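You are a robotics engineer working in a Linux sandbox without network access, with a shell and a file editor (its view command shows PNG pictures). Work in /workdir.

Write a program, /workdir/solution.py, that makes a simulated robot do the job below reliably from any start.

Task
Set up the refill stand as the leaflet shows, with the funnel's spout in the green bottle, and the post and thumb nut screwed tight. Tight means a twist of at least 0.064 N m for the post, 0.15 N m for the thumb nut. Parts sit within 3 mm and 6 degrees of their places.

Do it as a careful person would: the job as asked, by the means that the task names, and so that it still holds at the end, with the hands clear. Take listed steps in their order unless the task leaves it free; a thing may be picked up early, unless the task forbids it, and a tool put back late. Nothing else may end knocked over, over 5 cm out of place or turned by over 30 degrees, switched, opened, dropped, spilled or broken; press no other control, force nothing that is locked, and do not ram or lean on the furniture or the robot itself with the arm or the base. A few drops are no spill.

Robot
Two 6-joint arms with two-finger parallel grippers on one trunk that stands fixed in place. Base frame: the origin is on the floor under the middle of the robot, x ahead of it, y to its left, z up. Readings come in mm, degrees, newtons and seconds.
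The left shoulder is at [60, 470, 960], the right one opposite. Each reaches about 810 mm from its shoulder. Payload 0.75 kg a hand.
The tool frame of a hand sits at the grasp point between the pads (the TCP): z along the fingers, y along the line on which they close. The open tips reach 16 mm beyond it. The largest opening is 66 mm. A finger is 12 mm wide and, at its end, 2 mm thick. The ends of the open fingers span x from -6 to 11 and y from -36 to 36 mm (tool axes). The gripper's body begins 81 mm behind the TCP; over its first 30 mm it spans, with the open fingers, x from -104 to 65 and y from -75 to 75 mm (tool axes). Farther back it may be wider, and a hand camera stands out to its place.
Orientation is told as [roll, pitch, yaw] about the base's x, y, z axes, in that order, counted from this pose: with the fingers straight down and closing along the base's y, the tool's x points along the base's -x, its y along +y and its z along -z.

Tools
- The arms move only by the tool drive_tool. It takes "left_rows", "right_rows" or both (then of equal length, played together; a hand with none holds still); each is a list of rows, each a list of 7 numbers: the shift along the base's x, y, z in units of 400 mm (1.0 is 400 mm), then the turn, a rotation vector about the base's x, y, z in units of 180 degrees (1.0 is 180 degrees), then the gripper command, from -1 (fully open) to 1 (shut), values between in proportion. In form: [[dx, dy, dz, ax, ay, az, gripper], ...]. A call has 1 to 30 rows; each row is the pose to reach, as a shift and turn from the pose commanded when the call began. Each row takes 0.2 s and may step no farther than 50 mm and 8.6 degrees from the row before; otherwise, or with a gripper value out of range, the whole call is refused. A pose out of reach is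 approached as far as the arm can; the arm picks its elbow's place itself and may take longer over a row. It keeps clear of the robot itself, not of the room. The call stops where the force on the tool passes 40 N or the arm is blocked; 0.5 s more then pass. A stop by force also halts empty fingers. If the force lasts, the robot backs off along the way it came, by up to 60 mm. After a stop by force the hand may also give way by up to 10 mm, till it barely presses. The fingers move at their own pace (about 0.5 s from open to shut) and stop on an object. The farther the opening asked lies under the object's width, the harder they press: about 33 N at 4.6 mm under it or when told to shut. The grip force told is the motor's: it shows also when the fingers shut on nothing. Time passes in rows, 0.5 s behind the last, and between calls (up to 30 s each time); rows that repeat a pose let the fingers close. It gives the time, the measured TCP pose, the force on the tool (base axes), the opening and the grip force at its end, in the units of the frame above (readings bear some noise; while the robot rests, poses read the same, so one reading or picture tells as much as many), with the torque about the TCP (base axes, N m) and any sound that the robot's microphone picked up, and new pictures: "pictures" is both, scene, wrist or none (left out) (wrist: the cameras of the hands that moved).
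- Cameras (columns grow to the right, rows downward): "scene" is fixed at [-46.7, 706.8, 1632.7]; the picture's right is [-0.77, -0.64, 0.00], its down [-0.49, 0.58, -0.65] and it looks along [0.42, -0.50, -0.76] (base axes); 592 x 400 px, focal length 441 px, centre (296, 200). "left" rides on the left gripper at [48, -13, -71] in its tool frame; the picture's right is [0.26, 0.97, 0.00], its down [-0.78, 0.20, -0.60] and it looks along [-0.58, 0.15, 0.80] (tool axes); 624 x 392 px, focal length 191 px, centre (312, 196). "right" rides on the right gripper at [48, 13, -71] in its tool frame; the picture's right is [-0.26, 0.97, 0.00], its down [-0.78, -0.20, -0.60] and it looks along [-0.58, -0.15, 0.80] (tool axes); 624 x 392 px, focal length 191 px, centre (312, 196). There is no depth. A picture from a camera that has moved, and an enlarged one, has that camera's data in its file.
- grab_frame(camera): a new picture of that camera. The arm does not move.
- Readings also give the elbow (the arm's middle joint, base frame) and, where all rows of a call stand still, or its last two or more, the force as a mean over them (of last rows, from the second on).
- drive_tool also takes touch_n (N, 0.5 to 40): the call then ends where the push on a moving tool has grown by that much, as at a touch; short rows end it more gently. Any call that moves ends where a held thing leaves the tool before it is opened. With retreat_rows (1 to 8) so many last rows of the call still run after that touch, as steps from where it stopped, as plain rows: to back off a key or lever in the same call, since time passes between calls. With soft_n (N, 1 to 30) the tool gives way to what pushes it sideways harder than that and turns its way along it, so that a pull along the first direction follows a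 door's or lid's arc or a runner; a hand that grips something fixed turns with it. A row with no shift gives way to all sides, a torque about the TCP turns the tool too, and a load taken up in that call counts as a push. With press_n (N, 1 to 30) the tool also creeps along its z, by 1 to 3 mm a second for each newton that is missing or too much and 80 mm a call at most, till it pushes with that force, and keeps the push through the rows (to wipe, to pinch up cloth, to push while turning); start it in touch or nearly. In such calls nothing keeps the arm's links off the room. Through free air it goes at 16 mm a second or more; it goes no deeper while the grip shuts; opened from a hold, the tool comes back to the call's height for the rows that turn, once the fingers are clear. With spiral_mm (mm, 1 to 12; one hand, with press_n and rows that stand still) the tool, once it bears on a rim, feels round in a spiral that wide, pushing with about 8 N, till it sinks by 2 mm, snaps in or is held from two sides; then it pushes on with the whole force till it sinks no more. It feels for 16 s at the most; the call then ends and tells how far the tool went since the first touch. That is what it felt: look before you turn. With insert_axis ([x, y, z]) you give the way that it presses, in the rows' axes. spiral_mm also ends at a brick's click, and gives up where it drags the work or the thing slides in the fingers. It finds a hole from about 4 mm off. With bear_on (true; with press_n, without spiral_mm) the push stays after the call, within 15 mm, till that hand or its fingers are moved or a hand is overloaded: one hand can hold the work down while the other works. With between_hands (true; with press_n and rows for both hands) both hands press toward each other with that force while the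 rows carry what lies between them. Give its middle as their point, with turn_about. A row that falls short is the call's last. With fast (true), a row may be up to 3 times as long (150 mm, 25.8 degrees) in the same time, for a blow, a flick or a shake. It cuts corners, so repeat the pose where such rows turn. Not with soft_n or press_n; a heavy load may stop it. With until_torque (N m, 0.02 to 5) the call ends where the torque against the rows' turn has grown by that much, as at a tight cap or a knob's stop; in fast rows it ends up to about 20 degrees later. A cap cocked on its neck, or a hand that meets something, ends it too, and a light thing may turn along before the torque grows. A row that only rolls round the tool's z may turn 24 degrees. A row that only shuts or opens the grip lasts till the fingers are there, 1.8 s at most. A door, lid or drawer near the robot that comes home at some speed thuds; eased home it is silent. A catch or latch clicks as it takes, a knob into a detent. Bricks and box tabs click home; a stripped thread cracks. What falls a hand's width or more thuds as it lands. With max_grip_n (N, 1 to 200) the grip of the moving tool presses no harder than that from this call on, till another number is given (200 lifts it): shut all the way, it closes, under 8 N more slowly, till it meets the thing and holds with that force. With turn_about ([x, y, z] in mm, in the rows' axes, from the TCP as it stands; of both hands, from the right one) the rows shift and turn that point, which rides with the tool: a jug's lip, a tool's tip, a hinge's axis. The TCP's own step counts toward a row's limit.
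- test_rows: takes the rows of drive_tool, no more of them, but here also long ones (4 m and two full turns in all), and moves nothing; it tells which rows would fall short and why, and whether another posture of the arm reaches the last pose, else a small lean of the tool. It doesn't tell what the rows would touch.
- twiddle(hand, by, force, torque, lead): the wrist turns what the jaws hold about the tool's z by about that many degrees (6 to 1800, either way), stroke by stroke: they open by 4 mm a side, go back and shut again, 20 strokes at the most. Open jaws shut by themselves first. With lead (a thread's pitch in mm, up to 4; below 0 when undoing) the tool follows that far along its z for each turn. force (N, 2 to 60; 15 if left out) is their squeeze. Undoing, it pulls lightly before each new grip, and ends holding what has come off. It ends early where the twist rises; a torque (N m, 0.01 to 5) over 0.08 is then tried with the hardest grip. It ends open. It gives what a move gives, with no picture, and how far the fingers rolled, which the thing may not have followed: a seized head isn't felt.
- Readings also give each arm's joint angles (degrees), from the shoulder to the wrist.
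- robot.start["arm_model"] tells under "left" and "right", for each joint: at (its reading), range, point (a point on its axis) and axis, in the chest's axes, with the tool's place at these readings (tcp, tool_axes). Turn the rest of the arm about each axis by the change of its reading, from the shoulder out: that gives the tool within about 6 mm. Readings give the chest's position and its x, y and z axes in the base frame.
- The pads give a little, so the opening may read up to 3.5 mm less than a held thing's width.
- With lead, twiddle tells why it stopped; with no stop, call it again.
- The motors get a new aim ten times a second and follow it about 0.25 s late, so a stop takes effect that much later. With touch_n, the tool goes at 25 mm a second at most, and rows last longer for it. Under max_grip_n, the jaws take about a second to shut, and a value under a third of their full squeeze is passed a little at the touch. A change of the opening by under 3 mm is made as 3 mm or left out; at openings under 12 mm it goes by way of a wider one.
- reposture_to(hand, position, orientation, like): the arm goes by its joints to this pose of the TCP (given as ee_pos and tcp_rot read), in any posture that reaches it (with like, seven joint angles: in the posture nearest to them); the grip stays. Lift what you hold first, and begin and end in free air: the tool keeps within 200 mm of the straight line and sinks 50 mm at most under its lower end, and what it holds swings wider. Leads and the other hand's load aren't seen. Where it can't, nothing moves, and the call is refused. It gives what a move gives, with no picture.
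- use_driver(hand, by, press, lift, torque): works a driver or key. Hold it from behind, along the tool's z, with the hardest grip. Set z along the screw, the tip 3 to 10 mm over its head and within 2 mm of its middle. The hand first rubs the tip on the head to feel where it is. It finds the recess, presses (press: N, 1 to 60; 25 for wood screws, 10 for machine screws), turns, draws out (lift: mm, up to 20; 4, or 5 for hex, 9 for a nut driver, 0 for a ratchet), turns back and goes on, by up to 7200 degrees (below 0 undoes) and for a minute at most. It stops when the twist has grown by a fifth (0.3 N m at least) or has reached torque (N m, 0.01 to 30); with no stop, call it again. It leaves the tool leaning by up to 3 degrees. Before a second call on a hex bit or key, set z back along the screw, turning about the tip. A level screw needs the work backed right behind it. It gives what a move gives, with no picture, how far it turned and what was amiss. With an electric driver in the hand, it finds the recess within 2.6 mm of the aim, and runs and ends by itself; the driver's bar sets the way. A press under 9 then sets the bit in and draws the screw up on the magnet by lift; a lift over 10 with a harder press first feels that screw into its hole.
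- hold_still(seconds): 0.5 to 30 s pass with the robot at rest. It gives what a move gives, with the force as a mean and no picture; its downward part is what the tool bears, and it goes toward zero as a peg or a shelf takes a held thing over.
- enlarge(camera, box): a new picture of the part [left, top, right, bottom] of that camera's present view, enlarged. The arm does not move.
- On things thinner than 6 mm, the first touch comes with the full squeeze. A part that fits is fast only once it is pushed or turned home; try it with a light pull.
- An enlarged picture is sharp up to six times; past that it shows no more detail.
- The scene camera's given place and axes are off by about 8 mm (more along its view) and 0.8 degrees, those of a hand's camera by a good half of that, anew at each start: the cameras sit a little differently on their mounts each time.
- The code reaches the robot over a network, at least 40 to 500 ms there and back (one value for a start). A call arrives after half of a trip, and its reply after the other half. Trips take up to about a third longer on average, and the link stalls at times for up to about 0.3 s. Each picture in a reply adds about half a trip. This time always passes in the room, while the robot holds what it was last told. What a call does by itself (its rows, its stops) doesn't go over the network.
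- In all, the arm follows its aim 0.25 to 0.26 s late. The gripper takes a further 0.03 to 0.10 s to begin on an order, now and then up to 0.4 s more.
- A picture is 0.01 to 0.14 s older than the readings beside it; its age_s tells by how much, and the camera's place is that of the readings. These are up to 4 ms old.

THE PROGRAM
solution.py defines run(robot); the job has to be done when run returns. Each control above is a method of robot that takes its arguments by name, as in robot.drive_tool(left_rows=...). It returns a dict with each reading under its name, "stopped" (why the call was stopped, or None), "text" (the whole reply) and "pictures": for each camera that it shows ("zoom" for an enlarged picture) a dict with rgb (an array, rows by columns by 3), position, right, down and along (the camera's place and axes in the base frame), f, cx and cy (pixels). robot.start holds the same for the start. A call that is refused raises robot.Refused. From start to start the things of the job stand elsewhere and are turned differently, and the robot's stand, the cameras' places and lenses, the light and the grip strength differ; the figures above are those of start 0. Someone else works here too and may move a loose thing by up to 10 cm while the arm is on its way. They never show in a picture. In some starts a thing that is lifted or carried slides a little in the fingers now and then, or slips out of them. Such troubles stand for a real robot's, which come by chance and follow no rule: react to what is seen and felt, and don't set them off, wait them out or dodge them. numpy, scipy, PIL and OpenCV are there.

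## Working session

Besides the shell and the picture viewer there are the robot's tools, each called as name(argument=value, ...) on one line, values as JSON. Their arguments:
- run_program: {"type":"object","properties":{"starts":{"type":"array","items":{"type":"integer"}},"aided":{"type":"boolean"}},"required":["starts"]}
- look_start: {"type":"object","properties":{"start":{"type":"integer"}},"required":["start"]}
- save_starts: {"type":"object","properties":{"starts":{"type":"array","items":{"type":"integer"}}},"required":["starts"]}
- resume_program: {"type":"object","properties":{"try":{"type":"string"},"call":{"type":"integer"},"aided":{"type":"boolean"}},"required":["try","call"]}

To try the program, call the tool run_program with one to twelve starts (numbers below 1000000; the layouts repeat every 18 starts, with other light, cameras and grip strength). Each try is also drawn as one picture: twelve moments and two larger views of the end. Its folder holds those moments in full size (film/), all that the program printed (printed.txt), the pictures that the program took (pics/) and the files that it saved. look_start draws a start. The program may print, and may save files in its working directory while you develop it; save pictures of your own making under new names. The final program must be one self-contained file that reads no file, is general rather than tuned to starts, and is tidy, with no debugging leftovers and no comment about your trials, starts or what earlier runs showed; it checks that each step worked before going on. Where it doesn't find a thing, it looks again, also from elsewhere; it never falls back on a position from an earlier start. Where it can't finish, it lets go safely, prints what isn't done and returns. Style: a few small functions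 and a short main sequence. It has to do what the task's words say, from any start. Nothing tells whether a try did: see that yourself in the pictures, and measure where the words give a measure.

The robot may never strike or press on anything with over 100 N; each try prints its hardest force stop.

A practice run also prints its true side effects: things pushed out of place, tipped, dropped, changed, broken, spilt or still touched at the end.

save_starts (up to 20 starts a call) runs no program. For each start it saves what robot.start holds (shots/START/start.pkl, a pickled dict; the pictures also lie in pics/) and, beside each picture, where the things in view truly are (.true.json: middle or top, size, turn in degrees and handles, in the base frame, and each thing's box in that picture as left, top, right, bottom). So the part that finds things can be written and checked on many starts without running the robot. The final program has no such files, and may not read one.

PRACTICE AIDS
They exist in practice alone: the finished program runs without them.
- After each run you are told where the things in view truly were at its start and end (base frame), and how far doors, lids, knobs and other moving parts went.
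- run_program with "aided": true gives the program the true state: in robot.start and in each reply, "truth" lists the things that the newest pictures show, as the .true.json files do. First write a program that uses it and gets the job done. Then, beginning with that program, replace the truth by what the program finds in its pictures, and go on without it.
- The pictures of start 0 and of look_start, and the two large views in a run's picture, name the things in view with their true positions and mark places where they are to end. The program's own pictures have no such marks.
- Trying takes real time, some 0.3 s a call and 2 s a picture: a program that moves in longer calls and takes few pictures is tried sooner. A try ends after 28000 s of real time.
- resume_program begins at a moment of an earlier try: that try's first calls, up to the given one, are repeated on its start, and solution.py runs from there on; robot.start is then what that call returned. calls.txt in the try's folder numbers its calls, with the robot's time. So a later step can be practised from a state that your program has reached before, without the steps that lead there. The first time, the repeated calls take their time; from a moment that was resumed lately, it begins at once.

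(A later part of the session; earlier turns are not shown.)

```bash
cd /workdir; for d in runs/04[24]_* runs/037_*; do [ -f $d/log.txt ] || continue; echo "$(basename $d) $(grep 'ring miss' $d/log.txt | awk '{printf "%s ",$NF}') | $(grep -E '(ring arm|foot) err' $d/log.txt | tail -2 | sed 's/.*yaw \([^ ]*\).*/\1/' | tr '\n' ' ')"; done | cut -c1-220
```

```text
042_start103 -2.42 0.21 0.48 0.58 0.68 -0.19 -0.32 -0.83 -0.14 -0.05  | 60.2/61.0 60.4/61.0 
042_start104 1.32 -0.49 -0.71 -0.07 -0.05 -0.05 0.01 0.36 0.18 -0.16  | 174.0/174.0 173.9/174.0 
042_start107 -2.76 0.68 -0.02 -0.13 -0.12 -0.10 -0.10 -0.19 -0.31 -0.26  | 43.8/46.0 43.4/45.0 
042_start108 -0.83 0.24 0.59 0.77 0.06 -0.14 -0.30 -0.78 0.21 0.14  | 49.4/48.0 49.4/48.0 
042_start114 -0.37 -0.67 -0.40 -0.41 -0.17 0.14 -0.32 -0.54 -0.39 0.09 0.07 0.27 0.54  | 88.8/89.0 89.2/89.0 
042_start115 1.25 -0.34 -0.55 -0.69 0.01 0.19 0.26 0.17 0.18 0.08  | 55.5/56.0 55.5/56.0 
042_start116 -0.66 0.52 0.78 0.24 0.20 0.37 0.28 -0.01 -0.07 -0.12  | 131.9/131.0 132.0/132.0 
042_start117 -1.30 -0.40 -0.21 -0.07 0.07 0.18 0.32 0.22 0.17 -0.02  | 45.4/46.0 45.4/46.0 
044_start118 0.47 0.45 0.43 0.39 0.41 0.40 0.42 0.37 0.35 0.22 0.25 0.27  | 44.5/44.0 44.8/44.0 
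044_start119 0.21 1.01 0.03 -0.16 -0.27 0.05 -0.06 -1.85 -0.25 -0.57  | 151.6/151.0 150.8/150.0 
044_start120 -0.67 0.61 -0.85 0.09 0.23 -0.43 -0.36 0.05 -0.27 -0.61  | 169.7/169.0 169.1/168.0 
044_start121 -0.50 -0.71 -0.22 -0.17 -0.15 -0.12 -0.16 -0.24 -0.34 -0.40  | 65.5/66.0 65.0/65.0 
044_start122 2.44 -0.10 0.06 -0.12 0.19 0.47 0.74 -1.34 -0.31 -0.39 -0.37 -0.42 -0.87  | 176.1/174.0 175.7/175.0 
044_start123 0.21 0.10 0.00 -0.11 -0.31 -0.49 -0.71 0.44 0.61 -0.11  | 47.0/47.0 47.0/47.0 
044_start124 0.19 0.19 0.32 0.34 0.31 0.34 0.34 -0.05 0.03 -0.02  | 49.2/49.0 49.2/49.0 
044_start125 -0.27 -0.53 -0.63 -0.07 -0.80 0.06 0.25 0.32 0.38 0.26  | 45.8/48.0 45.6/48.0 
044_start126 -0.92 -0.24 -0.11 -0.06 0.08 0.28 0.32 0.11 -0.01 -0.00  | 47.0/46.0 47.0/46.0 
044_start127 -0.50 -0.21 -0.04 0.09 0.21 0.01 0.17 -0.21 -0.27 0.05  | 140.1/139.0 140.2/139.0 
044_start128 0.70 -0.08 -0.20 0.03 0.04 -0.16 -0.11 -0.11 -0.23 -0.16 -0.15 0.10  | 165.7/163.0 165.6/163.0 
044_start129  | 167.8/168.0 167.7/168.0 
037_start100 -0.29 -0.22 -0.18 -0.07 -0.03 -0.17 -0.19 -0.55 -0.56 -0.82  | 48.7/49.0 47.9/49.0 
037_start101 0.22 0.55 0.69 -0.26 -0.44 -0.73 0.06 0.45 0.43 0.59  | 149.2/149.0 149.9/150.0 
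037_start90 -0.30 -0.47 -0.05 -0.04 -0.02 0.00 -0.03 -0.37 -0.40 -0.39  | 46.8/47.0 46.1/46.0 
037_start91 -0.08 0.29 0.37 0.50 0.09 0.21 0.06 -0.16 -0.39 -0.27  | 156.6/154.0 156.4/153.0 
037_start92 1.54 0.81 -1.21 0.02 0.09 0.21 0.41 0.76 -0.22 -0.06  | 164.1/163.0 164.2/163.0 
037_start93 1.77 -0.10 -0.35 -0.36 -0.94 -0.95 0.42 1.30 0.11 0.36  | 167.5/167.0 168.0/168.0 
037_start94 0.33 0.08 0.07 0.24 0.31 0.47 0.47 0.50 0.66 0.66 -0.28 -0.25  | 44.8/45.0 44.1/42.0 
037_start95 -1.56 -0.51 -0.26 -0.17 -0.09 0.00 0.08 -0.02 -0.03 -0.21  | 82.1/83.0 81.9/82.0 
037_start96 -1.15 -0.32 -0.18 -0.22 -0.18 -0.14 -0.09 -0.05 0.13 -0.13  | 90.1/91.0 90.0/90.0 
037_start97 -2.29 0.22 0.65 -0.07 -0.20 -0.28 -0.31 -0.68 -0.34 -0.52  | 50.3/51.0 49.7/50.0 
037_start98 -0.31 -0.15 0.13 0.24 0.23 0.18 0.14 0.13 0.31 0.71  | 128.3/128.0 128.7/128.0 
037_start99 -1.58 0.20 0.40 0.41 0.41 0.41 0.43 0.38 0.30 0.36  | 42.8/44.0 43.2/44.0 
```

```bash
cd /workdir; cat tools/pics.py; ls runs/048_start136 | head; ls runs/048_start136/pics | wc -l; for s in 130 131 132 133 136 137 141; do echo "$s: $(awk '{c[NR]=$4; n[NR]=$1; t[NR]=$2} END{for(i=2;i<=NR;i++) if(c[i]=="reposture_to" && c[i+1]=="hold_still" && c[i+2]=="hold_still") printf "%s(%ss) ",n[i],t[i]}' runs/048_start$s/calls.txt)"; done; sed -n 1,8p runs/048_start136/calls.txt
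```

```text
"""pics.py RUN:START call call ... -> v/a.png : the program's own pictures at these calls (a-b: all zooms/wides in the range)"""
import sys,glob,os,cv2,numpy as np
d='/workdir/runs/'+sys.argv[1].replace(':','_start')
calls=[int(l.split()[0]) for l in open(d+'/calls.txt') if l.split()[-1] in('grab_frame','enlarge')]
files=sorted((f for f in glob.glob(d+'/pics/*.png') if not os.path.basename(f).startswith('000')),key=lambda f:int(os.path.basename(f).split('_')[0]))
print(len(calls),len(files));m=dict(zip(calls,files));want=[]
for a in sys.argv[2:]:
    if '-' in a:
        lo,hi=a.rstrip('wz').split('-');want+=[c for c in calls if int(lo)<=c<=int(hi) and (a[-1] not in 'wz' or ('zoom' in m[c])==(a[-1]=='z'))]
    else: want.append(min(calls,key=lambda c:abs(c-int(a))))
n=len(want);cols=2 if n<=4 else 3 if n<=9 else 4;w=1248//cols;h=int(w*392/624);ims=[]
for c in want:
    im=cv2.resize(cv2.imread(m[c]),(w,h),interpolation=cv2.INTER_AREA);cv2.putText(im,'%d %s'%(c,os.path.basename(m[c])[:-4]),(4,16),0,.5,(0,255,255),1);ims.append(im)
ims+=[ims[0]*0]*(-n%cols)
cv2.imwrite('/workdir/v/a.png',np.vstack([np.hstack(ims[i:i+cols]) for i in range(0,len(ims),cols)]))
calls.txt
film
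film.png
pics
printed.txt
solution.py
494
130: 
131: 
132: 
133: 528(892.8s) 
136: 
137: 465(652.5s) 
141: 101(168.4s) 
1 0.8 s reposture_to
2 1.7 s reposture_to
3 5.1 s drive_tool
4 6.9 s drive_tool
5 8.1 s hold_still
6 8.2 s grab_frame
7 8.4 s enlarge
8 10.0 s hold_still
```

```bash
cd /workdir; for s in 130 131 132 133 136 137 141; do echo "$s: $(awk '{c[NR]=$4; n[NR]=$1; t[NR]=$2} END{for(i=2;i<=NR;i++) if(c[i]!="hold_still" && c[i+1]=="hold_still" && c[i+2]=="hold_still" && c[i+3]!="grab_frame") printf "%s(%s,%s) ",n[i],c[i],t[i]}' runs/048_start$s/calls.txt)"; done
```

```text
130: 315(enlarge,446.1) 
131: 394(drive_tool,531.6) 458(enlarge,639.1) 640(enlarge,873.5) 
132: 377(drive_tool,691.6) 
133: 45(enlarge,103.5) 528(reposture_to,892.8) 
136: 723(drive_tool,972.1) 758(drive_tool,1034.8) 
137: 465(reposture_to,652.5) 
141: 101(reposture_to,168.4) 
```

```bash
cd /workdir; sed -n '384,404p' runs/048_start131/calls.txt | awk '{printf "%s:%s:%s  ",$1,$2,$4}'; echo; sed -n '366,386p' runs/048_start132/calls.txt | awk '{printf "%s:%s:%s  ",$1,$2,$4}'; echo;  sed -n '712,765p' runs/048_start136/calls.txt | awk '{printf "%s:%s:%s  ",$1,$2,$4}'; python3 tools/pics.py 048:136 712-775w
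```

```text
384:521.5:hold_still  385:521.7:grab_frame  386:521.9:enlarge  387:523.6:drive_tool  388:524.7:drive_tool  389:526.1:drive_tool  390:527.2:hold_still  391:528.8:drive_tool  392:529.6:reposture_to  393:530.7:hold_still  394:531.6:drive_tool  395:532.7:hold_still  396:533.9:hold_still  397:535.1:drive_tool  398:537.0:drive_tool  399:538.0:drive_tool  400:544.8:drive_tool  401:545.6:drive_tool  402:546.8:hold_still  403:546.9:grab_frame  404:549.1:drive_tool  
366:674.9:drive_tool  367:676.4:drive_tool  368:678.4:drive_tool  369:679.9:hold_still  370:682.0:drive_tool  371:683.5:hold_still  372:684.1:grab_frame  373:684.9:enlarge  374:687.6:drive_tool  375:688.9:reposture_to  376:690.4:hold_still  377:691.6:drive_tool  378:693.1:hold_still  379:694.6:hold_still  380:696.2:drive_tool  381:698.5:drive_tool  382:699.9:drive_tool  383:703.0:drive_tool  384:704.5:hold_still  385:705.1:grab_frame  386:707.8:drive_tool  
712:959.9:enlarge  713:961.6:drive_tool  714:962.8:drive_tool  715:964.0:hold_still  716:965.6:drive_tool  717:966.7:hold_still  718:966.9:grab_frame  719:967.0:enlarge  720:969.3:drive_tool  721:970.1:reposture_to  722:971.2:hold_still  723:972.1:drive_tool  724:973.2:hold_still  725:974.3:hold_still  726:975.5:drive_tool  727:977.4:drive_tool  728:980.0:drive_tool  729:981.1:hold_still  730:981.3:grab_frame  731:983.4:drive_tool  732:984.5:hold_still  733:984.7:grab_frame  734:986.8:drive_tool  735:987.9:hold_still  736:988.0:grab_frame  737:1010.6:drive_tool  738:1014.9:drive_tool  739:1016.0:hold_still  740:1016.1:grab_frame  741:1016.2:enlarge  742:1018.3:drive_tool  743:1019.3:drive_tool  744:1020.4:hold_still  745:1020.6:grab_frame  746:1020.8:enlarge  747:1022.5:drive_tool  748:1023.5:drive_tool  749:1025.1:drive_tool  750:1026.2:hold_still  751:1028.1:drive_tool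  752:1029.2:hold_still  753:1029.3:grab_frame  754:1029.5:enlarge  755:1032.0:drive_tool  756:1032.8:reposture_to  757:1034.0:hold_still  758:1034.8:drive_tool  759:1035.9:hold_still  760:1037.0:hold_still  761:1038.2:drive_tool  762:1040.1:drive_tool  763:1046.8:drive_tool  764:1047.6:drive_tool  765:1048.7:hold_still  244 244
```

View /workdir/v/a.png

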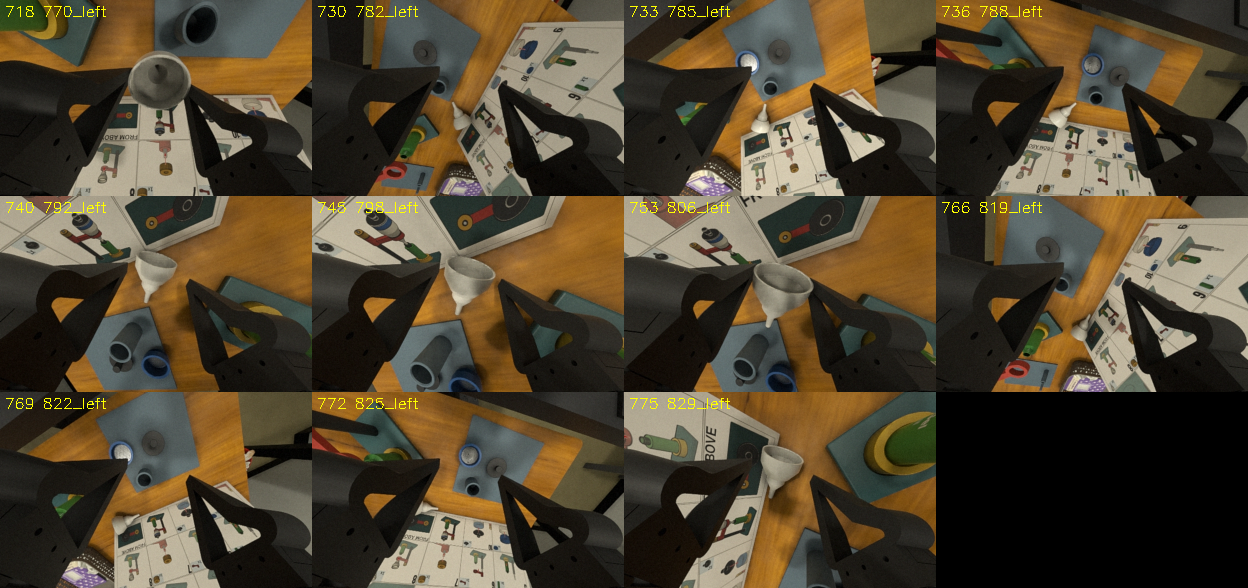

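```bash
cd /workdir && ls && wc -l src/*.py solution.py && cmp solution.py old/final_v10.py && grep -n "ring_miss\|check_ring\|was stopped" src/*.py
```

```text
colours.pkl
dev.py
devlog.py
e.py
exp.py
fitted.pkl
map.pkl
mounts.pkl
old
pics
runs
shots
solution.py
src
start0
t.py
t1.py
t10.py
t11.py
t2.py
t20.py
t21.py
t22.py
t23.py
t24.py
t25.py
t26.py
t27.py
t28.py
t29.py
t3.py
t30.py
t31.py
t32.py
t33.py
t34.py
t4.py
t40.py
t41.py
t42.py
t43.py
t44.py
t45.py
t46.py
t47.py
t48.py
t49.py
t5.py
t50.py
t51.py
t52.py
t53.py
t54.py
t55.py
t56.py
t57.py
t58.py
t59.py
t6.py
t60.py
t61.py
t62.py
t63.py
t64.py
t65.py
t66.py
t67.py
t68.py
t69.py
t7.py
t70.py
t71.py
t72.py
t73.py
t74.py
t75.py
t76.py
t77.py
t78.py
t79.py
t8.py
t9.py
tools
v
   156 src/a_kin.py
    70 src/b_shapes.py
   181 src/c_vision.py
   244 src/d_belief.py
   211 src/e_arm.py
   242 src/f_find.py
   254 src/g_plan.py
   118 src/g_push.py
   573 src/h_job.py
  2015 solution.py
  4064 total
src/e_arm.py:53:            raise Trouble('the %s arm was stopped' % self.side)
src/e_arm.py:59:        """Commands these poses; false if the arm was stopped on the way."""
src/e_arm.py:160:        """Turns the last joint to this angle, while the tool shifts by move; false if it was stopped."""
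src/h_job.py:162:        self.check_ring()
src/h_job.py:195:        swung = name == 'ring arm' and abs(self.ring_miss()) > 35
src/h_job.py:397:            self.check_ring()
src/h_job.py:406:    def ring_miss(self):
src/h_job.py:410:    def check_ring(self):
src/h_job.py:411:        if abs(self.ring_miss()) > 2.5:
src/h_job.py:421:            T, before, miss = belief['ring arm'], helper.tool[:3, 3], self.ring_miss()
src/h_job.py:480:            if left < 3 and abs(self.ring_miss()) > 1.5:
src/h_job.py:492:            note('ring miss', self.ring_miss())
src/h_job.py:500:            self.check_ring()
```

```bash
cd /workdir && cat src/h_job.py
```

```text
# ---------------------------------------------------------------- the job

class Seat(collections.namedtuple('Seat', 'mate local drop')):
    """A place on another thing, and how far a part sinks into it from the first touch."""

    def pose(self, belief):
        return belief[self.mate] @ self.local

    def shifted(self, d):
        return Seat(self.mate, self.local @ pose(d), self.drop - d[2])

    def raised(self, height):
        return self.shifted(height * UP)


SEATS = {name: Seat(mate, pose([x, 0, z]), drop) for name, mate, x, z, drop in [
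    ('post', 'foot', STUD, 16, 14), ('sleeve', 'foot', STUD, 16, 166), ('cup', 'foot', RECESS, 10.5, 6),
    ('bottle', 'cup', 0, 4, 20), ('ring arm', 'foot', STUD, 134, 48), ('thumb nut', 'foot', STUD, 164, 18),
    ('funnel', 'ring arm', RECESS - STUD, -39.7, 50), ('strainer', 'funnel', 0, 73.7, 10),
    ('lid', 'strainer', 0, 13.6, 7)]}
HOLDERS = {'post': Seat('post board', pose([-45, 65, BOARD]), 45), 'funnel': Seat('funnel board', pose([55, 60, 14]), 48)}
# For each threaded part: the length of its thread, and in N m the twist that ends a stroke and the least at a slip.
THREADS = {'post': (4, 0.06, 0.05), 'thumb nut': (7, 0.1, 0.18)}
STEPS = [('survey', 'table'), ('position', 'foot'),
         *((verb, name) for name in SEATS for verb in ('mount', 'screw')[:1 + (name in THREADS)]), ('inspect', 'stand')]
OWN = {'right': ['post board', 'foot', 'post', 'sleeve', 'ring arm', 'thumb nut'],
       'left': ['funnel board', 'leaflet', 'cup', 'bottle', 'strainer', 'funnel', 'lid']}
VIEWS = {'right': [(260, -300, 0, 0), (330, -310, 0, 12), (290, -130, 20, 8), (250, -400, -15, 5), (420, -200, 10, 28)],
         'left': [(260, 200, 0, 0), (330, 210, 0, 12), (290, 70, -20, 8), (250, 300, 15, 5), (420, 130, -10, 28)]}


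def parking(side):
    return pose([240, 0.95 * SHOULDER[side][1], 1070], aim(0))


def overview(side):
    return [pose([x, y, 1040], aim(azimuth, tilt)) for x, y, azimuth, tilt in VIEWS[side]]


def alike(name, A, B):
    """Whether two poses of a thing are about the same."""
    return cKDTree(apply(A, SKIN[name])).query(apply(B, SKIN[name]))[0].max() < 8


def first_seat(name):
    """Where a part is set: a threaded one on the start of its thread."""
    return SEATS[name].raised(THREADS.get(name, [0])[0])


class Job:
    def __init__(self, robot):
        self.belief, self.done = Belief(), set()
        self.arms = {side: Arm(robot, self.belief, side) for side in SIDES}

    def todo(self):
        return [step for step in STEPS if step not in self.done]

    def holder(self):
        return next((arm for arm in self.arms.values() if arm.held), None)

    def away(self):
        """The arms that are not parked."""
        return [arm for arm in self.arms.values() if norm(arm.tool[:3, 3] - parking(arm.side)[:3, 3]) > 60]

    def use(self, side):
        """Gives an arm, with the other one out of its way."""
        for arm in self.away():
            if arm.side != side:
                arm.travel(parking(arm.side))
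        return self.arms.get(side)

    # ---- looking

    def views(self, side, poses):
        arm, pics = self.use(side), []
        arm.fingers(66)
        for T in poses:
            arm.travel(T)
            arm.calibrate()
            pics += arm.pictures()
        return pics

    def survey(self, _):
        belief, pics = self.belief, {}
        belief.anchor.clear()
        for side in SIDES:
            pics[side], board = self.views(side, overview(side)), OWN[side][0]
            if not (find(belief, pics[side][:2], board) or find(belief, pics[side], board)):
                raise Trouble('the %s is not found' % board)
            observe(belief, pics[side][2:], [board])
        if find(belief, pics['right'], 'foot'):
            tie(belief, pics['left'], 'foot')
        for side in SIDES:
            observe(belief, pics[side], list(belief.anchor))
        belief.pin()
        unsure = [name for side in SIDES for name in OWN[side]
                  if name not in belief and find(belief, pics[side], name, self.hints(name)) < SURE - 0.03]
        for name in filter(SEATS.__contains__, unsure):
            with contextlib.suppress(Trouble):
                self.review(name)

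    def hints(self, name):
        """The seats in which a part may be sitting."""
        due = name in SEATS and all(('mount', n) in self.done for n in itertools.takewhile(name.__ne__, SEATS))
        seats = HOLDERS.get(name), due and first_seat(name), due and name in THREADS and SEATS[name]
        return [seat.pose(self.belief) for seat in seats if seat and seat.mate in self.belief]

    def captive(self, name):
        """Whether a part is threaded on the stand or has another one on top of it."""
        if name in OWN['right']:
            return ('screw' if name in THREADS else 'mount', name) in self.done
        return any(seat.mate == name and ('mount', part) in self.done for part, seat in SEATS.items())

    def play(self, name):
        """How far a thing may have strayed, along and about its parent's axes."""
        if self.belief.anchor[name][0] in SIDES:
            return [5, 1, 5, 2, 9, 2]
        return [.5, .5, 2, 1, 1, 12] if self.captive(name) else [7, 7, 2, 2, 2, 5] if name in SEATS else [7, 7, 0, 0, 0, 5]

    def refind(self, pics, name, surely_gone):
        """Finds a thing anew, and reopens the step that its new place undoes."""
        belief = self.belief
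        before, was = belief.state(), [belief[name]] if name in belief else []
        if self.captive(name):
            if name == 'ring arm':
                swung = rank(clues(belief, pics, name), [was[0] @ pose(R=rz(a)) for a in range(0, 360, 4)], 0)[0][1]
                belief.move(name, swung)
            score, state = search(belief, pics, name, self.play(name))
            belief.restore(state if score > SURE else before)
        elif find(belief, pics, name, was + self.hints(name), fallen=True) < SURE and not surely_gone:
            belief.restore(before)
        elif not (was and name in belief and alike(name, was[0], belief[name])):
            self.done.discard(('mount', name))
            if name == 'foot' and ('screw', 'thumb nut') not in self.done:
                self.done.discard(('position', 'foot'))
        elif ('mount', name) in self.done:
            belief.restore(before)

    def review(self, name):
        """Looks round where a thing was, then from afar, and finds anew whatever is not where it was."""
        belief, busy = self.belief, self.holder()
        place = middle(belief, name if name in belief else OWN['right' if name in OWN['right'] else 'left'][0])
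        sides = sorted((s for s in SIDES if not self.arms[s].held), key=lambda s: norm(place - SHOULDER[s]))
        for side, poses in [(sides[0], plan_views(belief, sides[0], place))] + [(s, overview(s)) for s in sides]:
            pics = self.views(side, poses)
            belief.age(side)
            for n in filter(belief.__contains__, (*BOARDS, 'foot')):
                belief.loosen(n, [1.5, 1.5, 0, 0, 0, 1])
            for group in ('foot', *BOARDS), reversed(SEATS):
                scores = observe(belief, pics, [n for n in belief.anchor if n != 'leaflet'])
                note('review', name, scores)
                for n in group:
                    score = likeness(belief, scores, n, n != name)
                    if score < (SURE + 0.06 if n == name else LIKE) and n != (busy and busy.held):
                        self.refind(pics, n, n == name and score < LIKE and n not in BOARDS)
            if name in belief and 'foot' in belief:
                return
        raise Trouble('the %s is not found' % name, name)

    def inspect(self, _):
        self.review('lid')
        self.check_ring()
        if len(self.todo()) > 1:
            raise Trouble('the %s is out of its seat' % self.todo()[0][1])

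    def see(self, arm, name, place=None):
        """Looks, and insists that the thing and the foot are about where they are believed to be."""
        belief = self.belief
        if arm.held:
            belief.loosen(arm.held, [1, .3, 1, .5, 2, .5])
        size = 8 + norm(np.ptp(SKIN[name], axis=0)) / 2.4
        scores = arm.look((middle(belief, name), size) if place is None else (place, 45))
        for n in {name: 0, 'foot': 0} if place is not None else [name]:
            score = likeness(belief, scores, n, n == 'foot')
            if score < SURE:
                again, state = search(belief, arm.pics, n, self.play(n))
                note('again', n, again)
                if again > max(SURE if score > LIKE else 0.55, score + 0.06):
                    belief.restore(state)
                elif score < LIKE and not (n == arm.held and arm.holds()):
                    raise Trouble('the %s is not where it was' % n, n)
        if arm.held == 'post':
            follow_slide(belief, arm.pics)
        if place is None and proves_flipped(belief, arm.pics, name):
            raise Trouble('the %s is the other way up' % name, name)

    def offset(self, name, seat):
        """A part's pose in the frame of a seat."""
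        return inv(seat.pose(self.belief)) @ self.belief[name]

    def sits(self, name, seat):
        T = self.offset(name, seat)
        note('sits', name, T[:3, 3], angle(T[:3, 2], UP), bearing(T[:, 0]))
        beside, above, lean = (5, 4.5, 10) if name in OWN['right'] else (3, 3, 5)
        swung = name == 'ring arm' and abs(self.ring_miss()) > 35
        return norm(T[:2, 3]) < beside and -25 < T[2, 3] < above and angle(T[:3, 2], UP) < lean and not swung

    # ---- the foot

    def push(self, push, length):
        """Pushes the foot with the shut fingers or drags it by its stud; false if it does not get far."""
        belief, (place, direction), plan = self.belief, PUSHES[push], plan_push(self.belief, push, length)
        if not plan:
            note('no plan', push)
            return False
        arm, free_way = self.use(plan.side), STANDOFF * (not plan.width)
        arm.fingers(plan.width)
        arm.travel(shift(belief['foot'] @ plan.grasp, 45 * UP))
        for height in (20, 0):
            self.see(arm, 'foot')
            arm.reach(shift(belief['foot'] @ plan.grasp, height * UP), 1.5)
        if plan.width and not 4 < arm.squeeze(HARD) < 12:
            raise Trouble('the stud is not gripped', 'foot')
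        foot = belief['foot']
        way = arm.shove(foot @ plan.grasp, foot[:3, :3] @ direction, free_way + length) @ foot[:3, :3] - free_way * direction
        arm.fingers(plan.width)
        arm.line(shift(arm.tool, 55 * UP), mm=15)
        if way @ direction > 0:
            belief.move('foot', foot @ pushed(place, way / norm(way), norm(way)))
        note('pushed', push, length, way @ direction, belief['foot'][:3, 3], bearing(belief['foot'][:, 0]), way)
        belief.loosen('foot', [6, 6, .1, .1, .1, 5])
        self.see(arm, 'foot')
        note('   seen', belief['foot'][:3, 3], bearing(belief['foot'][:, 0]))
        return way @ direction > 0.4 * length

    def position(self, _):
        """Frees the foot of parts that touch it, and brings it to where both hands can work on it."""
        belief, barred = self.belief, []
        for name in loose_parts(belief):
            if foot_gaps(belief['foot'], shadow(belief, [name])).min() < 8:
                self.set_aside(name)
        for _ in range(30):
            series = push_series(belief, barred)
            if not series:
                break
            if not self.push(*series[0]):
                barred.append(marks(belief['foot'])[series[0][0]])
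        note('awkward', awkwardness(belief['foot']))

    # ---- moving parts

    def approach(self, arm, name, grasp, width, extra=()):
        """Brings the open fingers round a thing, looking twice on the way."""
        arm.fingers(opening(width))
        arm.travel(backed(self.belief[name] @ grasp, 50), extra)
        for back in (22, 0):
            self.see(arm, name)
            arm.reach(backed(self.belief[name] @ grasp, back), 1.2)

    def grasp(self, arm, name, plan):
        self.approach(arm, name, plan.grasp, plan.width)
        T, arm.width = self.belief[name], plan.width
        arm.squeeze(HARD if name in OWN['right'] else GENTLE)
        if not arm.holds():
            raise Trouble('the %s is not gripped' % name, name)
        off = (inv(arm.tool) @ T @ plan.grasp)[1, 3]
        self.belief.put(name, shift(T, -off * arm.tool[:3, 1]), [2, 1, 1.5, 2, 3, 2], arm.side)
        arm.held, arm.source = name, arm.tool

    def lift(self, arm):
        arm.must(arm.line(shift(arm.tool, rise(self.belief, arm.held, self.belief[arm.held]) * UP), mm=9))

    def pick(self, name, plan):
        """Gives the arm of the plan with the part in its hand, lifted clear or taken over from the other hand."""
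        note('plan', name, plan[:2], angle(plan.grasp[:3, 2], -UP), plan.width, plan.giver and 'relay')
        if plan.giver:
            giver, arm = self.pick(name, plan.giver), self.arms[plan.side]
            giver.travel(plan.meeting)
            self.see(giver, name)
            self.grasp(arm, name, plan)
            giver.let_go()
            giver.travel(parking(giver.side), [apply(self.belief[name], SKIN[name])])
        else:
            arm = self.use(plan.side)
            self.grasp(arm, name, plan)
            self.lift(arm)
        self.see(arm, name)
        note('in hand', (inv(arm.tool) @ self.belief[name])[:3, 3], (inv(arm.tool) @ self.belief[name])[:3, 2], arm.gap)
        return arm

    def over(self, arm, seat, height):
        """The tool's pose that has the held part upright at this height over a seat."""
        T = self.offset(arm.held, seat)
        R = np.eye(3) if arm.held == 'ring arm' else swing(T[:3, 2], UP) @ T[:3, :3]
        return seat.pose(self.belief) @ pose(height * UP, R) @ inv(self.belief[arm.held]) @ arm.tool

    def lower(self, arm, seat):
        """Lowers the held part till it bears; where it catches, the push grows a little and leans toward the axis."""
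        at, catches, against = self.offset(arm.held, seat)[:3, 3], 0, np.zeros(3)
        axes = seat.pose(self.belief)[:3, :3]
        home, lowest = shift(arm.tool, -axes @ at), at[2]
        while catches < 4 and lowest > -12:
            goal = against + max(lowest - 7 - 1.5 * catches, min(lowest, 0) - 5) * UP
            arm.must(arm.line(shift(home, axes @ goal), mm=4, free=False))
            at, push = self.offset(arm.held, seat)[:3, 3], arm.reply[arm.side + '_force'][2]
            catches, lowest = (catches + 1) * (lowest - at[2] < 1.5), min(lowest, at[2])
            against = np.clip(against - at * [1, 1, 0], -4, 4) * (catches > 0)
            note('down', at, arm.reply[arm.side + '_force'], catches)
            if push > (7 if at[2] > seat.drop - 2.5 else 16) or at[2] < 2 and (catches or push > 6):
                return

    def insert(self, arm, seat):
        """Lines the held part up over a seat and lowers it; where it stops short, lifts it and aims a little aside."""
        belief, name, tool, aside = self.belief, arm.held, plan_place(arm, seat), np.zeros(3)

        def look():
            self.see(arm, name, apply(seat.pose(belief), seat.drop * UP))
            return self.offset(name, seat)[:3, 3]

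        if tool is None:
            raise Trouble('the %s cannot be set down as it is held' % name)
        arm.travel(seat.raised(seat.drop + 22).pose(belief) @ tool)
        at = look()
        for attempt in range(8):
            free, goal = at[2] > seat.drop - 7, seat.shifted(aside)
            arm.must(arm.line(self.over(arm, goal, (seat.drop if free else at[2]) + 7), mm=6, free=free))
            look()
            if free:
                arm.hover((inv(arm.tool) @ belief[name])[:3, 3], apply(goal.pose(belief), (seat.drop + 2.5) * UP))
            note('lined up', int(free) * 1., self.offset(name, seat)[:3, 3], angle(self.offset(name, seat)[:3, 2], UP), aside)
            self.lower(arm, goal)
            belief.loosen(name, np.ones(6))
            belief.loosen('foot', [.7, .7, 0, 0, 0, .5])
            at = look()
            note('seen', self.offset(name, seat)[:3, 3], angle(self.offset(name, seat)[:3, 2], UP))
            if at[2] < max(2.5, min(15, seat.drop) * (0.6 if attempt else 0.33)):
                return
            missed = at[2] > seat.drop - 7 and norm(at[:2]) > 1.2
            aside = np.clip(aside - at * [.7, .7, 0], -2.5, 2.5) if missed else (1.1 + attempt / 9) * rz(137 * attempt)[:, 0]
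        raise Trouble('the %s does not go in' % name)

    def release(self, arm, parent=None):
        name, T = arm.held, self.belief[arm.held]
        self.belief.put(name, T, [1.5, 1.5, 2, 1.5, 1.5, 2], parent)
        arm.ease()
        arm.let_go()
        self.see(arm, name)

    def spots(self, name):
        """Free seats on the table and the boards, the handiest first."""
        belief, out = self.belief, [HOLDERS[name]] if name in HOLDERS else []
        places = grid((max(240, shadow(belief, BOARDS)[:, 0].min()), 480), (-350, 350), 15)
        rim = places[:, None] + [rz(a)[:, 0] * (np.abs(SKIN[name][:, 0]).max() + 10) for a in range(0, 360, 30)]
        places[:, 2] = floor_at(belief, places)
        tubes = [seat.pose(belief)[:3, 3] for seat in HOLDERS.values()]
        others = np.vstack([shadow(belief, [n for n in belief.anchor if n not in (name, *BOARDS)]), *tubes])
        room = cKDTree(others[:, :2]).query(places[:, :2])[0] - np.abs(SKIN[name][:, 0]).max()
        score = np.minimum(room, 70) - norm(places - belief[name][:3, 3], axis=1) / 12
        score[(np.ptp(floor_at(belief, rim), axis=1) > 0) | (room < 15)] = -np.inf
        while len(out) < 6 and score.max() > -np.inf and name not in HOLDERS:
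            place = places[score.argmax()]
            out += [Seat('post board', inv(belief['post board']) @ pose(place, rz(yaw)), 3)
                    for yaw in range(0, 360, 90 if name == 'ring arm' else 360)]
            score[norm(places - place, axis=1) < 60] = -np.inf
        return out

    def set_aside(self, name, planners=(plan_move, plan_relay), then=None):
        """Stands a part upright on a free spot, from which it can be brought to the seat then; false if it can't."""
        belief = self.belief
        for planner, spot in itertools.product(planners, self.spots(name)):
            plan = planner(belief, name, belief[name], spot)
            note('aside', spot.pose(belief)[:3, 3], plan and plan[:2])
            if plan and (then is None or plan_move(belief, name, spot.pose(belief), then)):
                arm = self.pick(name, plan)
                self.insert(arm, spot)
                self.release(arm)
                return True
        return False

    def fetch(self, name, seat):
        """Gives an arm that holds the part so that it can go into the seat."""
        belief = self.belief
        for planner in plan_move, plan_relay:
            plan = planner(belief, name, belief[name], seat)
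            if not plan and self.set_aside(name, [planner], seat):
                plan = plan_move(belief, name, belief[name], seat)
            if plan:
                return self.pick(name, plan)
        self.done.discard(('position', 'foot'))
        raise Trouble('no hand can bring the %s to its place' % name, name)

    def set_in(self, name, seat):
        arm = self.holder() or self.fetch(name, seat)
        self.insert(self.use(arm.side), seat)
        self.release(arm, 'foot')
        if not self.sits(name, seat):
            raise Trouble('the %s does not sit right' % name, name)

    def mount(self, name):
        belief, seat = self.belief, first_seat(name)
        if self.holder() or not self.sits(name, seat):
            self.set_in(name, seat)
            if name == 'thumb nut' and self.offset(name, seat)[2, 3] < -4.5:
                self.turn_nut_over()
        belief.put(name, belief[name], [.5, .5, .5, .5, .5, 1], 'foot')
        if name == 'funnel':
            self.check_ring()

    def turn_nut_over(self):
        """The nut's thread takes only one way up, and its two faces look alike."""
        turn_over(self.belief, 'thumb nut')
        self.set_in('thumb nut', first_seat('thumb nut'))

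    # ---- screwing

    def ring_miss(self):
        """The angle by which the ring arm points past the recess."""
        return bearing(self.offset('ring arm', SEATS['ring arm'])[:, 0])

    def check_ring(self):
        if abs(self.ring_miss()) > 2.5:
            self.done.discard(('screw', 'thumb nut'))
            raise Trouble('the ring is not over the bottle')

    def centre_ring(self, helper):
        """Has the hand that holds the ring swing it over the recess."""
        belief, length = self.belief, RECESS - STUD
        for _ in range(15):
            belief.loosen('ring arm', [0, 0, .1, .5, .5, 1.5])
            self.see(helper, 'ring arm', apply(belief['ring arm'], [length, 0, -20]))
            T, before, miss = belief['ring arm'], helper.tool[:3, 3], self.ring_miss()
            note('ring miss', miss)
            if abs(miss) > 0.6:
                step = rz(-np.clip(miss, -8, 8))[:, 0] - [1, 0, 0]
                helper.settle(np.zeros(3), before + T[:3, :3] @ step * length, 0.6, 3)
                belief.move('ring arm', T @ pose(R=rz(np.degrees((helper.tool[:3, 3] - before) @ T[:3, 1] / length))))
            if abs(miss) < 4:
                return

    def regrip(self, arm, name, roll, left, helper=None):
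        """Opens, turns the wrist back, and grips again right on the axis, with left mm of thread to go."""
        belief, seat, (height, arm.width) = self.belief, SEATS[name], TWIST_GRIPS[name]
        arm.fingers(arm.width + 14)
        arm.must(arm.roll(roll))
        belief.loosen('foot', [2, 2, .05, .05, .05, 1.5])
        belief.put(name, seat.raised(left).pose(belief), [.3, .3, 1.2 if helper else 0.4, .5, .5, 1], 'foot')
        if helper:
            self.centre_ring(helper)
        self.see(arm, 'foot', apply(seat.pose(belief), height * UP))
        miss = arm.settle(8 * UP, apply(seat.pose(belief), (height + 1.5 + left / 2) * UP), 0.6, 4)
        note('regrip', miss, self.offset(name, seat)[:3, 3])
        if miss > 5 or abs(arm.squeeze(HARD) - arm.width + 1) > 2.5:
            raise Trouble('the %s is not gripped' % name, name)

    def wind(self, arm, name, left, helper):
        """Turns a part down the last mm of its thread, stroke by stroke; the thin post has to feel tight twice.

        Gives whether it is tight, and whether the last stroke ran free."""
        belief, seat, (length, twist, enough) = self.belief, SEATS[name], THREADS[name]
        home, felt = seat.pose(belief)[:3, 3], False
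        for _ in range(length + 7):
            self.regrip(arm, name, -150, left, helper)
            creep = (seat.pose(belief)[:3, 3] - home) * [1, 1, 0]
            free = arm.roll(150, -1.8 * UP - creep * min(0.6, 4 / (norm(creep) + 1e-6)), until_torque=twist)
            note('stroke', free, arm.q[5], creep, arm.reply['right_moment'], arm.droop)
            if not arm.holds():
                raise Trouble('the fingers slid off the %s' % name, name)
            left = max(0, left - (arm.q[5] + 150) / 290)
            if not free or left == 0 and not helper:
                self.regrip(arm, name, -30, left, helper)
                felt, before = arm.tighten(enough), felt or helper
                if felt and before:
                    return True, False
        return False, free

    def screw(self, name):
        belief, seat, length, width = self.belief, SEATS[name], THREADS[name][0], TWIST_GRIPS[name][1]
        for part in 'lid', 'strainer', 'funnel':
            if part in belief.family('foot') and self.sits(part, SEATS[part]):
                self.done.discard(('mount', part))
                self.set_aside(part)
        arm, helper = self.use('right'), self.arms['left'] if name != 'post' else None
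        left = np.clip(self.offset(name, seat)[2, 3], 0, length) if helper else length
        belief.put(name, seat.raised(left).pose(belief), [.3, .3, 1, .5, .5, 1], 'foot')
        self.approach(arm, name, plan_twist(belief, arm.side, name), width)
        if helper:
            self.approach(helper, 'ring arm', plan_steady(belief, helper.side), 46, [apply(belief['post'], SWEEP)])
            if abs(helper.squeeze(8) - 45) > 4:
                raise Trouble('the ring is not gripped', 'ring arm')
            if left < 3 and abs(self.ring_miss()) > 1.5:
                self.regrip(arm, name, 100, left)
                arm.roll(-100, 0.7 * UP)
        tight, spins = self.wind(arm, name, left, helper)
        arm.fingers(opening(width))
        belief.loosen('foot', [2, 2, .05, .05, .05, 1.5])
        belief.put(name, seat.pose(belief), [.3, .3, .3, .3, .3, 1], 'foot')
        if helper:
            helper.let_go(66)
            belief.loosen('ring arm', [0, 0, .1, .5, .5, 1.5])
            self.see(helper, 'ring arm')
            helper.travel(parking(helper.side), [apply(belief['post'], SWEEP)])
            note('ring miss', self.ring_miss())
        arm.line(backed(arm.tool, 50), mm=12)
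        self.see(arm, 'foot')
        if not tight:
            if helper and spins:
                self.turn_nut_over()
            raise Trouble('the %s is not tight' % name)
        if helper:
            self.check_ring()

    # ---- coping

    def free_hands(self):
        """Draws the hands back and lifts what they hold clear; gives the name of a part that has left the fingers."""
        belief, dropped = self.belief, None
        for arm in self.arms.values():
            arm.pause()
            if arm.held and not arm.holds() and arm.squeeze(GENTLE) < 3:
                dropped, T = arm.held, belief[arm.held]
                belief.put(dropped, pose([T[0, 3], T[1, 3], TABLE + BOARD]), [2, 2, 2, 2, 2, 2])
                arm.held = None
        for arm in self.away():
            if not arm.held:
                arm.let_go(min(66, max(arm.gap + 16, opening(arm.width))))
        if self.holder() and self.holder().tool[2, 3] < 1050:
            self.lift(self.holder())
        return dropped

    def unload(self):
        """Sets a held part down on a free spot, or else back where it was taken."""
        arm = self.holder() and self.use(self.holder().side)
        if arm:
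            spot = next((spot for spot in self.spots(arm.held) if plan_place(arm, spot) is not None), None)
            if spot:
                self.insert(arm, spot)
            else:
                arm.travel(shift(arm.source, 65 * UP))
                arm.line(arm.source, mm=8, free=False)
            self.release(arm)

    def recover(self, lost, failures):
        """Gets the hands out of a trouble and looks again at the thing that it was about."""
        lost, arm = self.free_hands() or lost, self.holder()
        if arm and (failures > 1 or lost != arm.held):
            self.unload()
        if lost in SHAPES and not self.holder():
            self.review(lost)

    def work(self):
        """Takes the steps in their order. After a trouble it looks again and goes on with the first step not done."""
        failures, lost = collections.Counter(), None
        while self.todo() and failures[self.todo()[0]] < 14:
            verb, name = step = self.todo()[0]
            try:
                if lost:
                    self.recover(lost, failures[step])
                    lost = None
                else:
                    note('STEP', *step)
                    getattr(self, verb)(name)
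                    self.done.add(step)
            except Exception as trouble:
                print('Trying again: %s.' % trouble)
                note('TROUBLE', trouble, getattr(trouble, 'about', None) if isinstance(trouble, Trouble) else __import__('traceback').format_exc())
                lost = getattr(trouble, 'about', None) or lost or name
                failures[step] += 1

    def finish(self):
        """Empties and parks the hands."""
        for _ in range(3):
                if self.todo():
                    self.free_hands()
                    self.unload()
                return self.use(None)


def run(robot):
    job = Job(robot)
    job.work()
    job.finish()
    print('Not done: %s.' % ', '.join('%s the %s' % step for step in job.todo()) if job.todo() else 'The stand is set up.')
```

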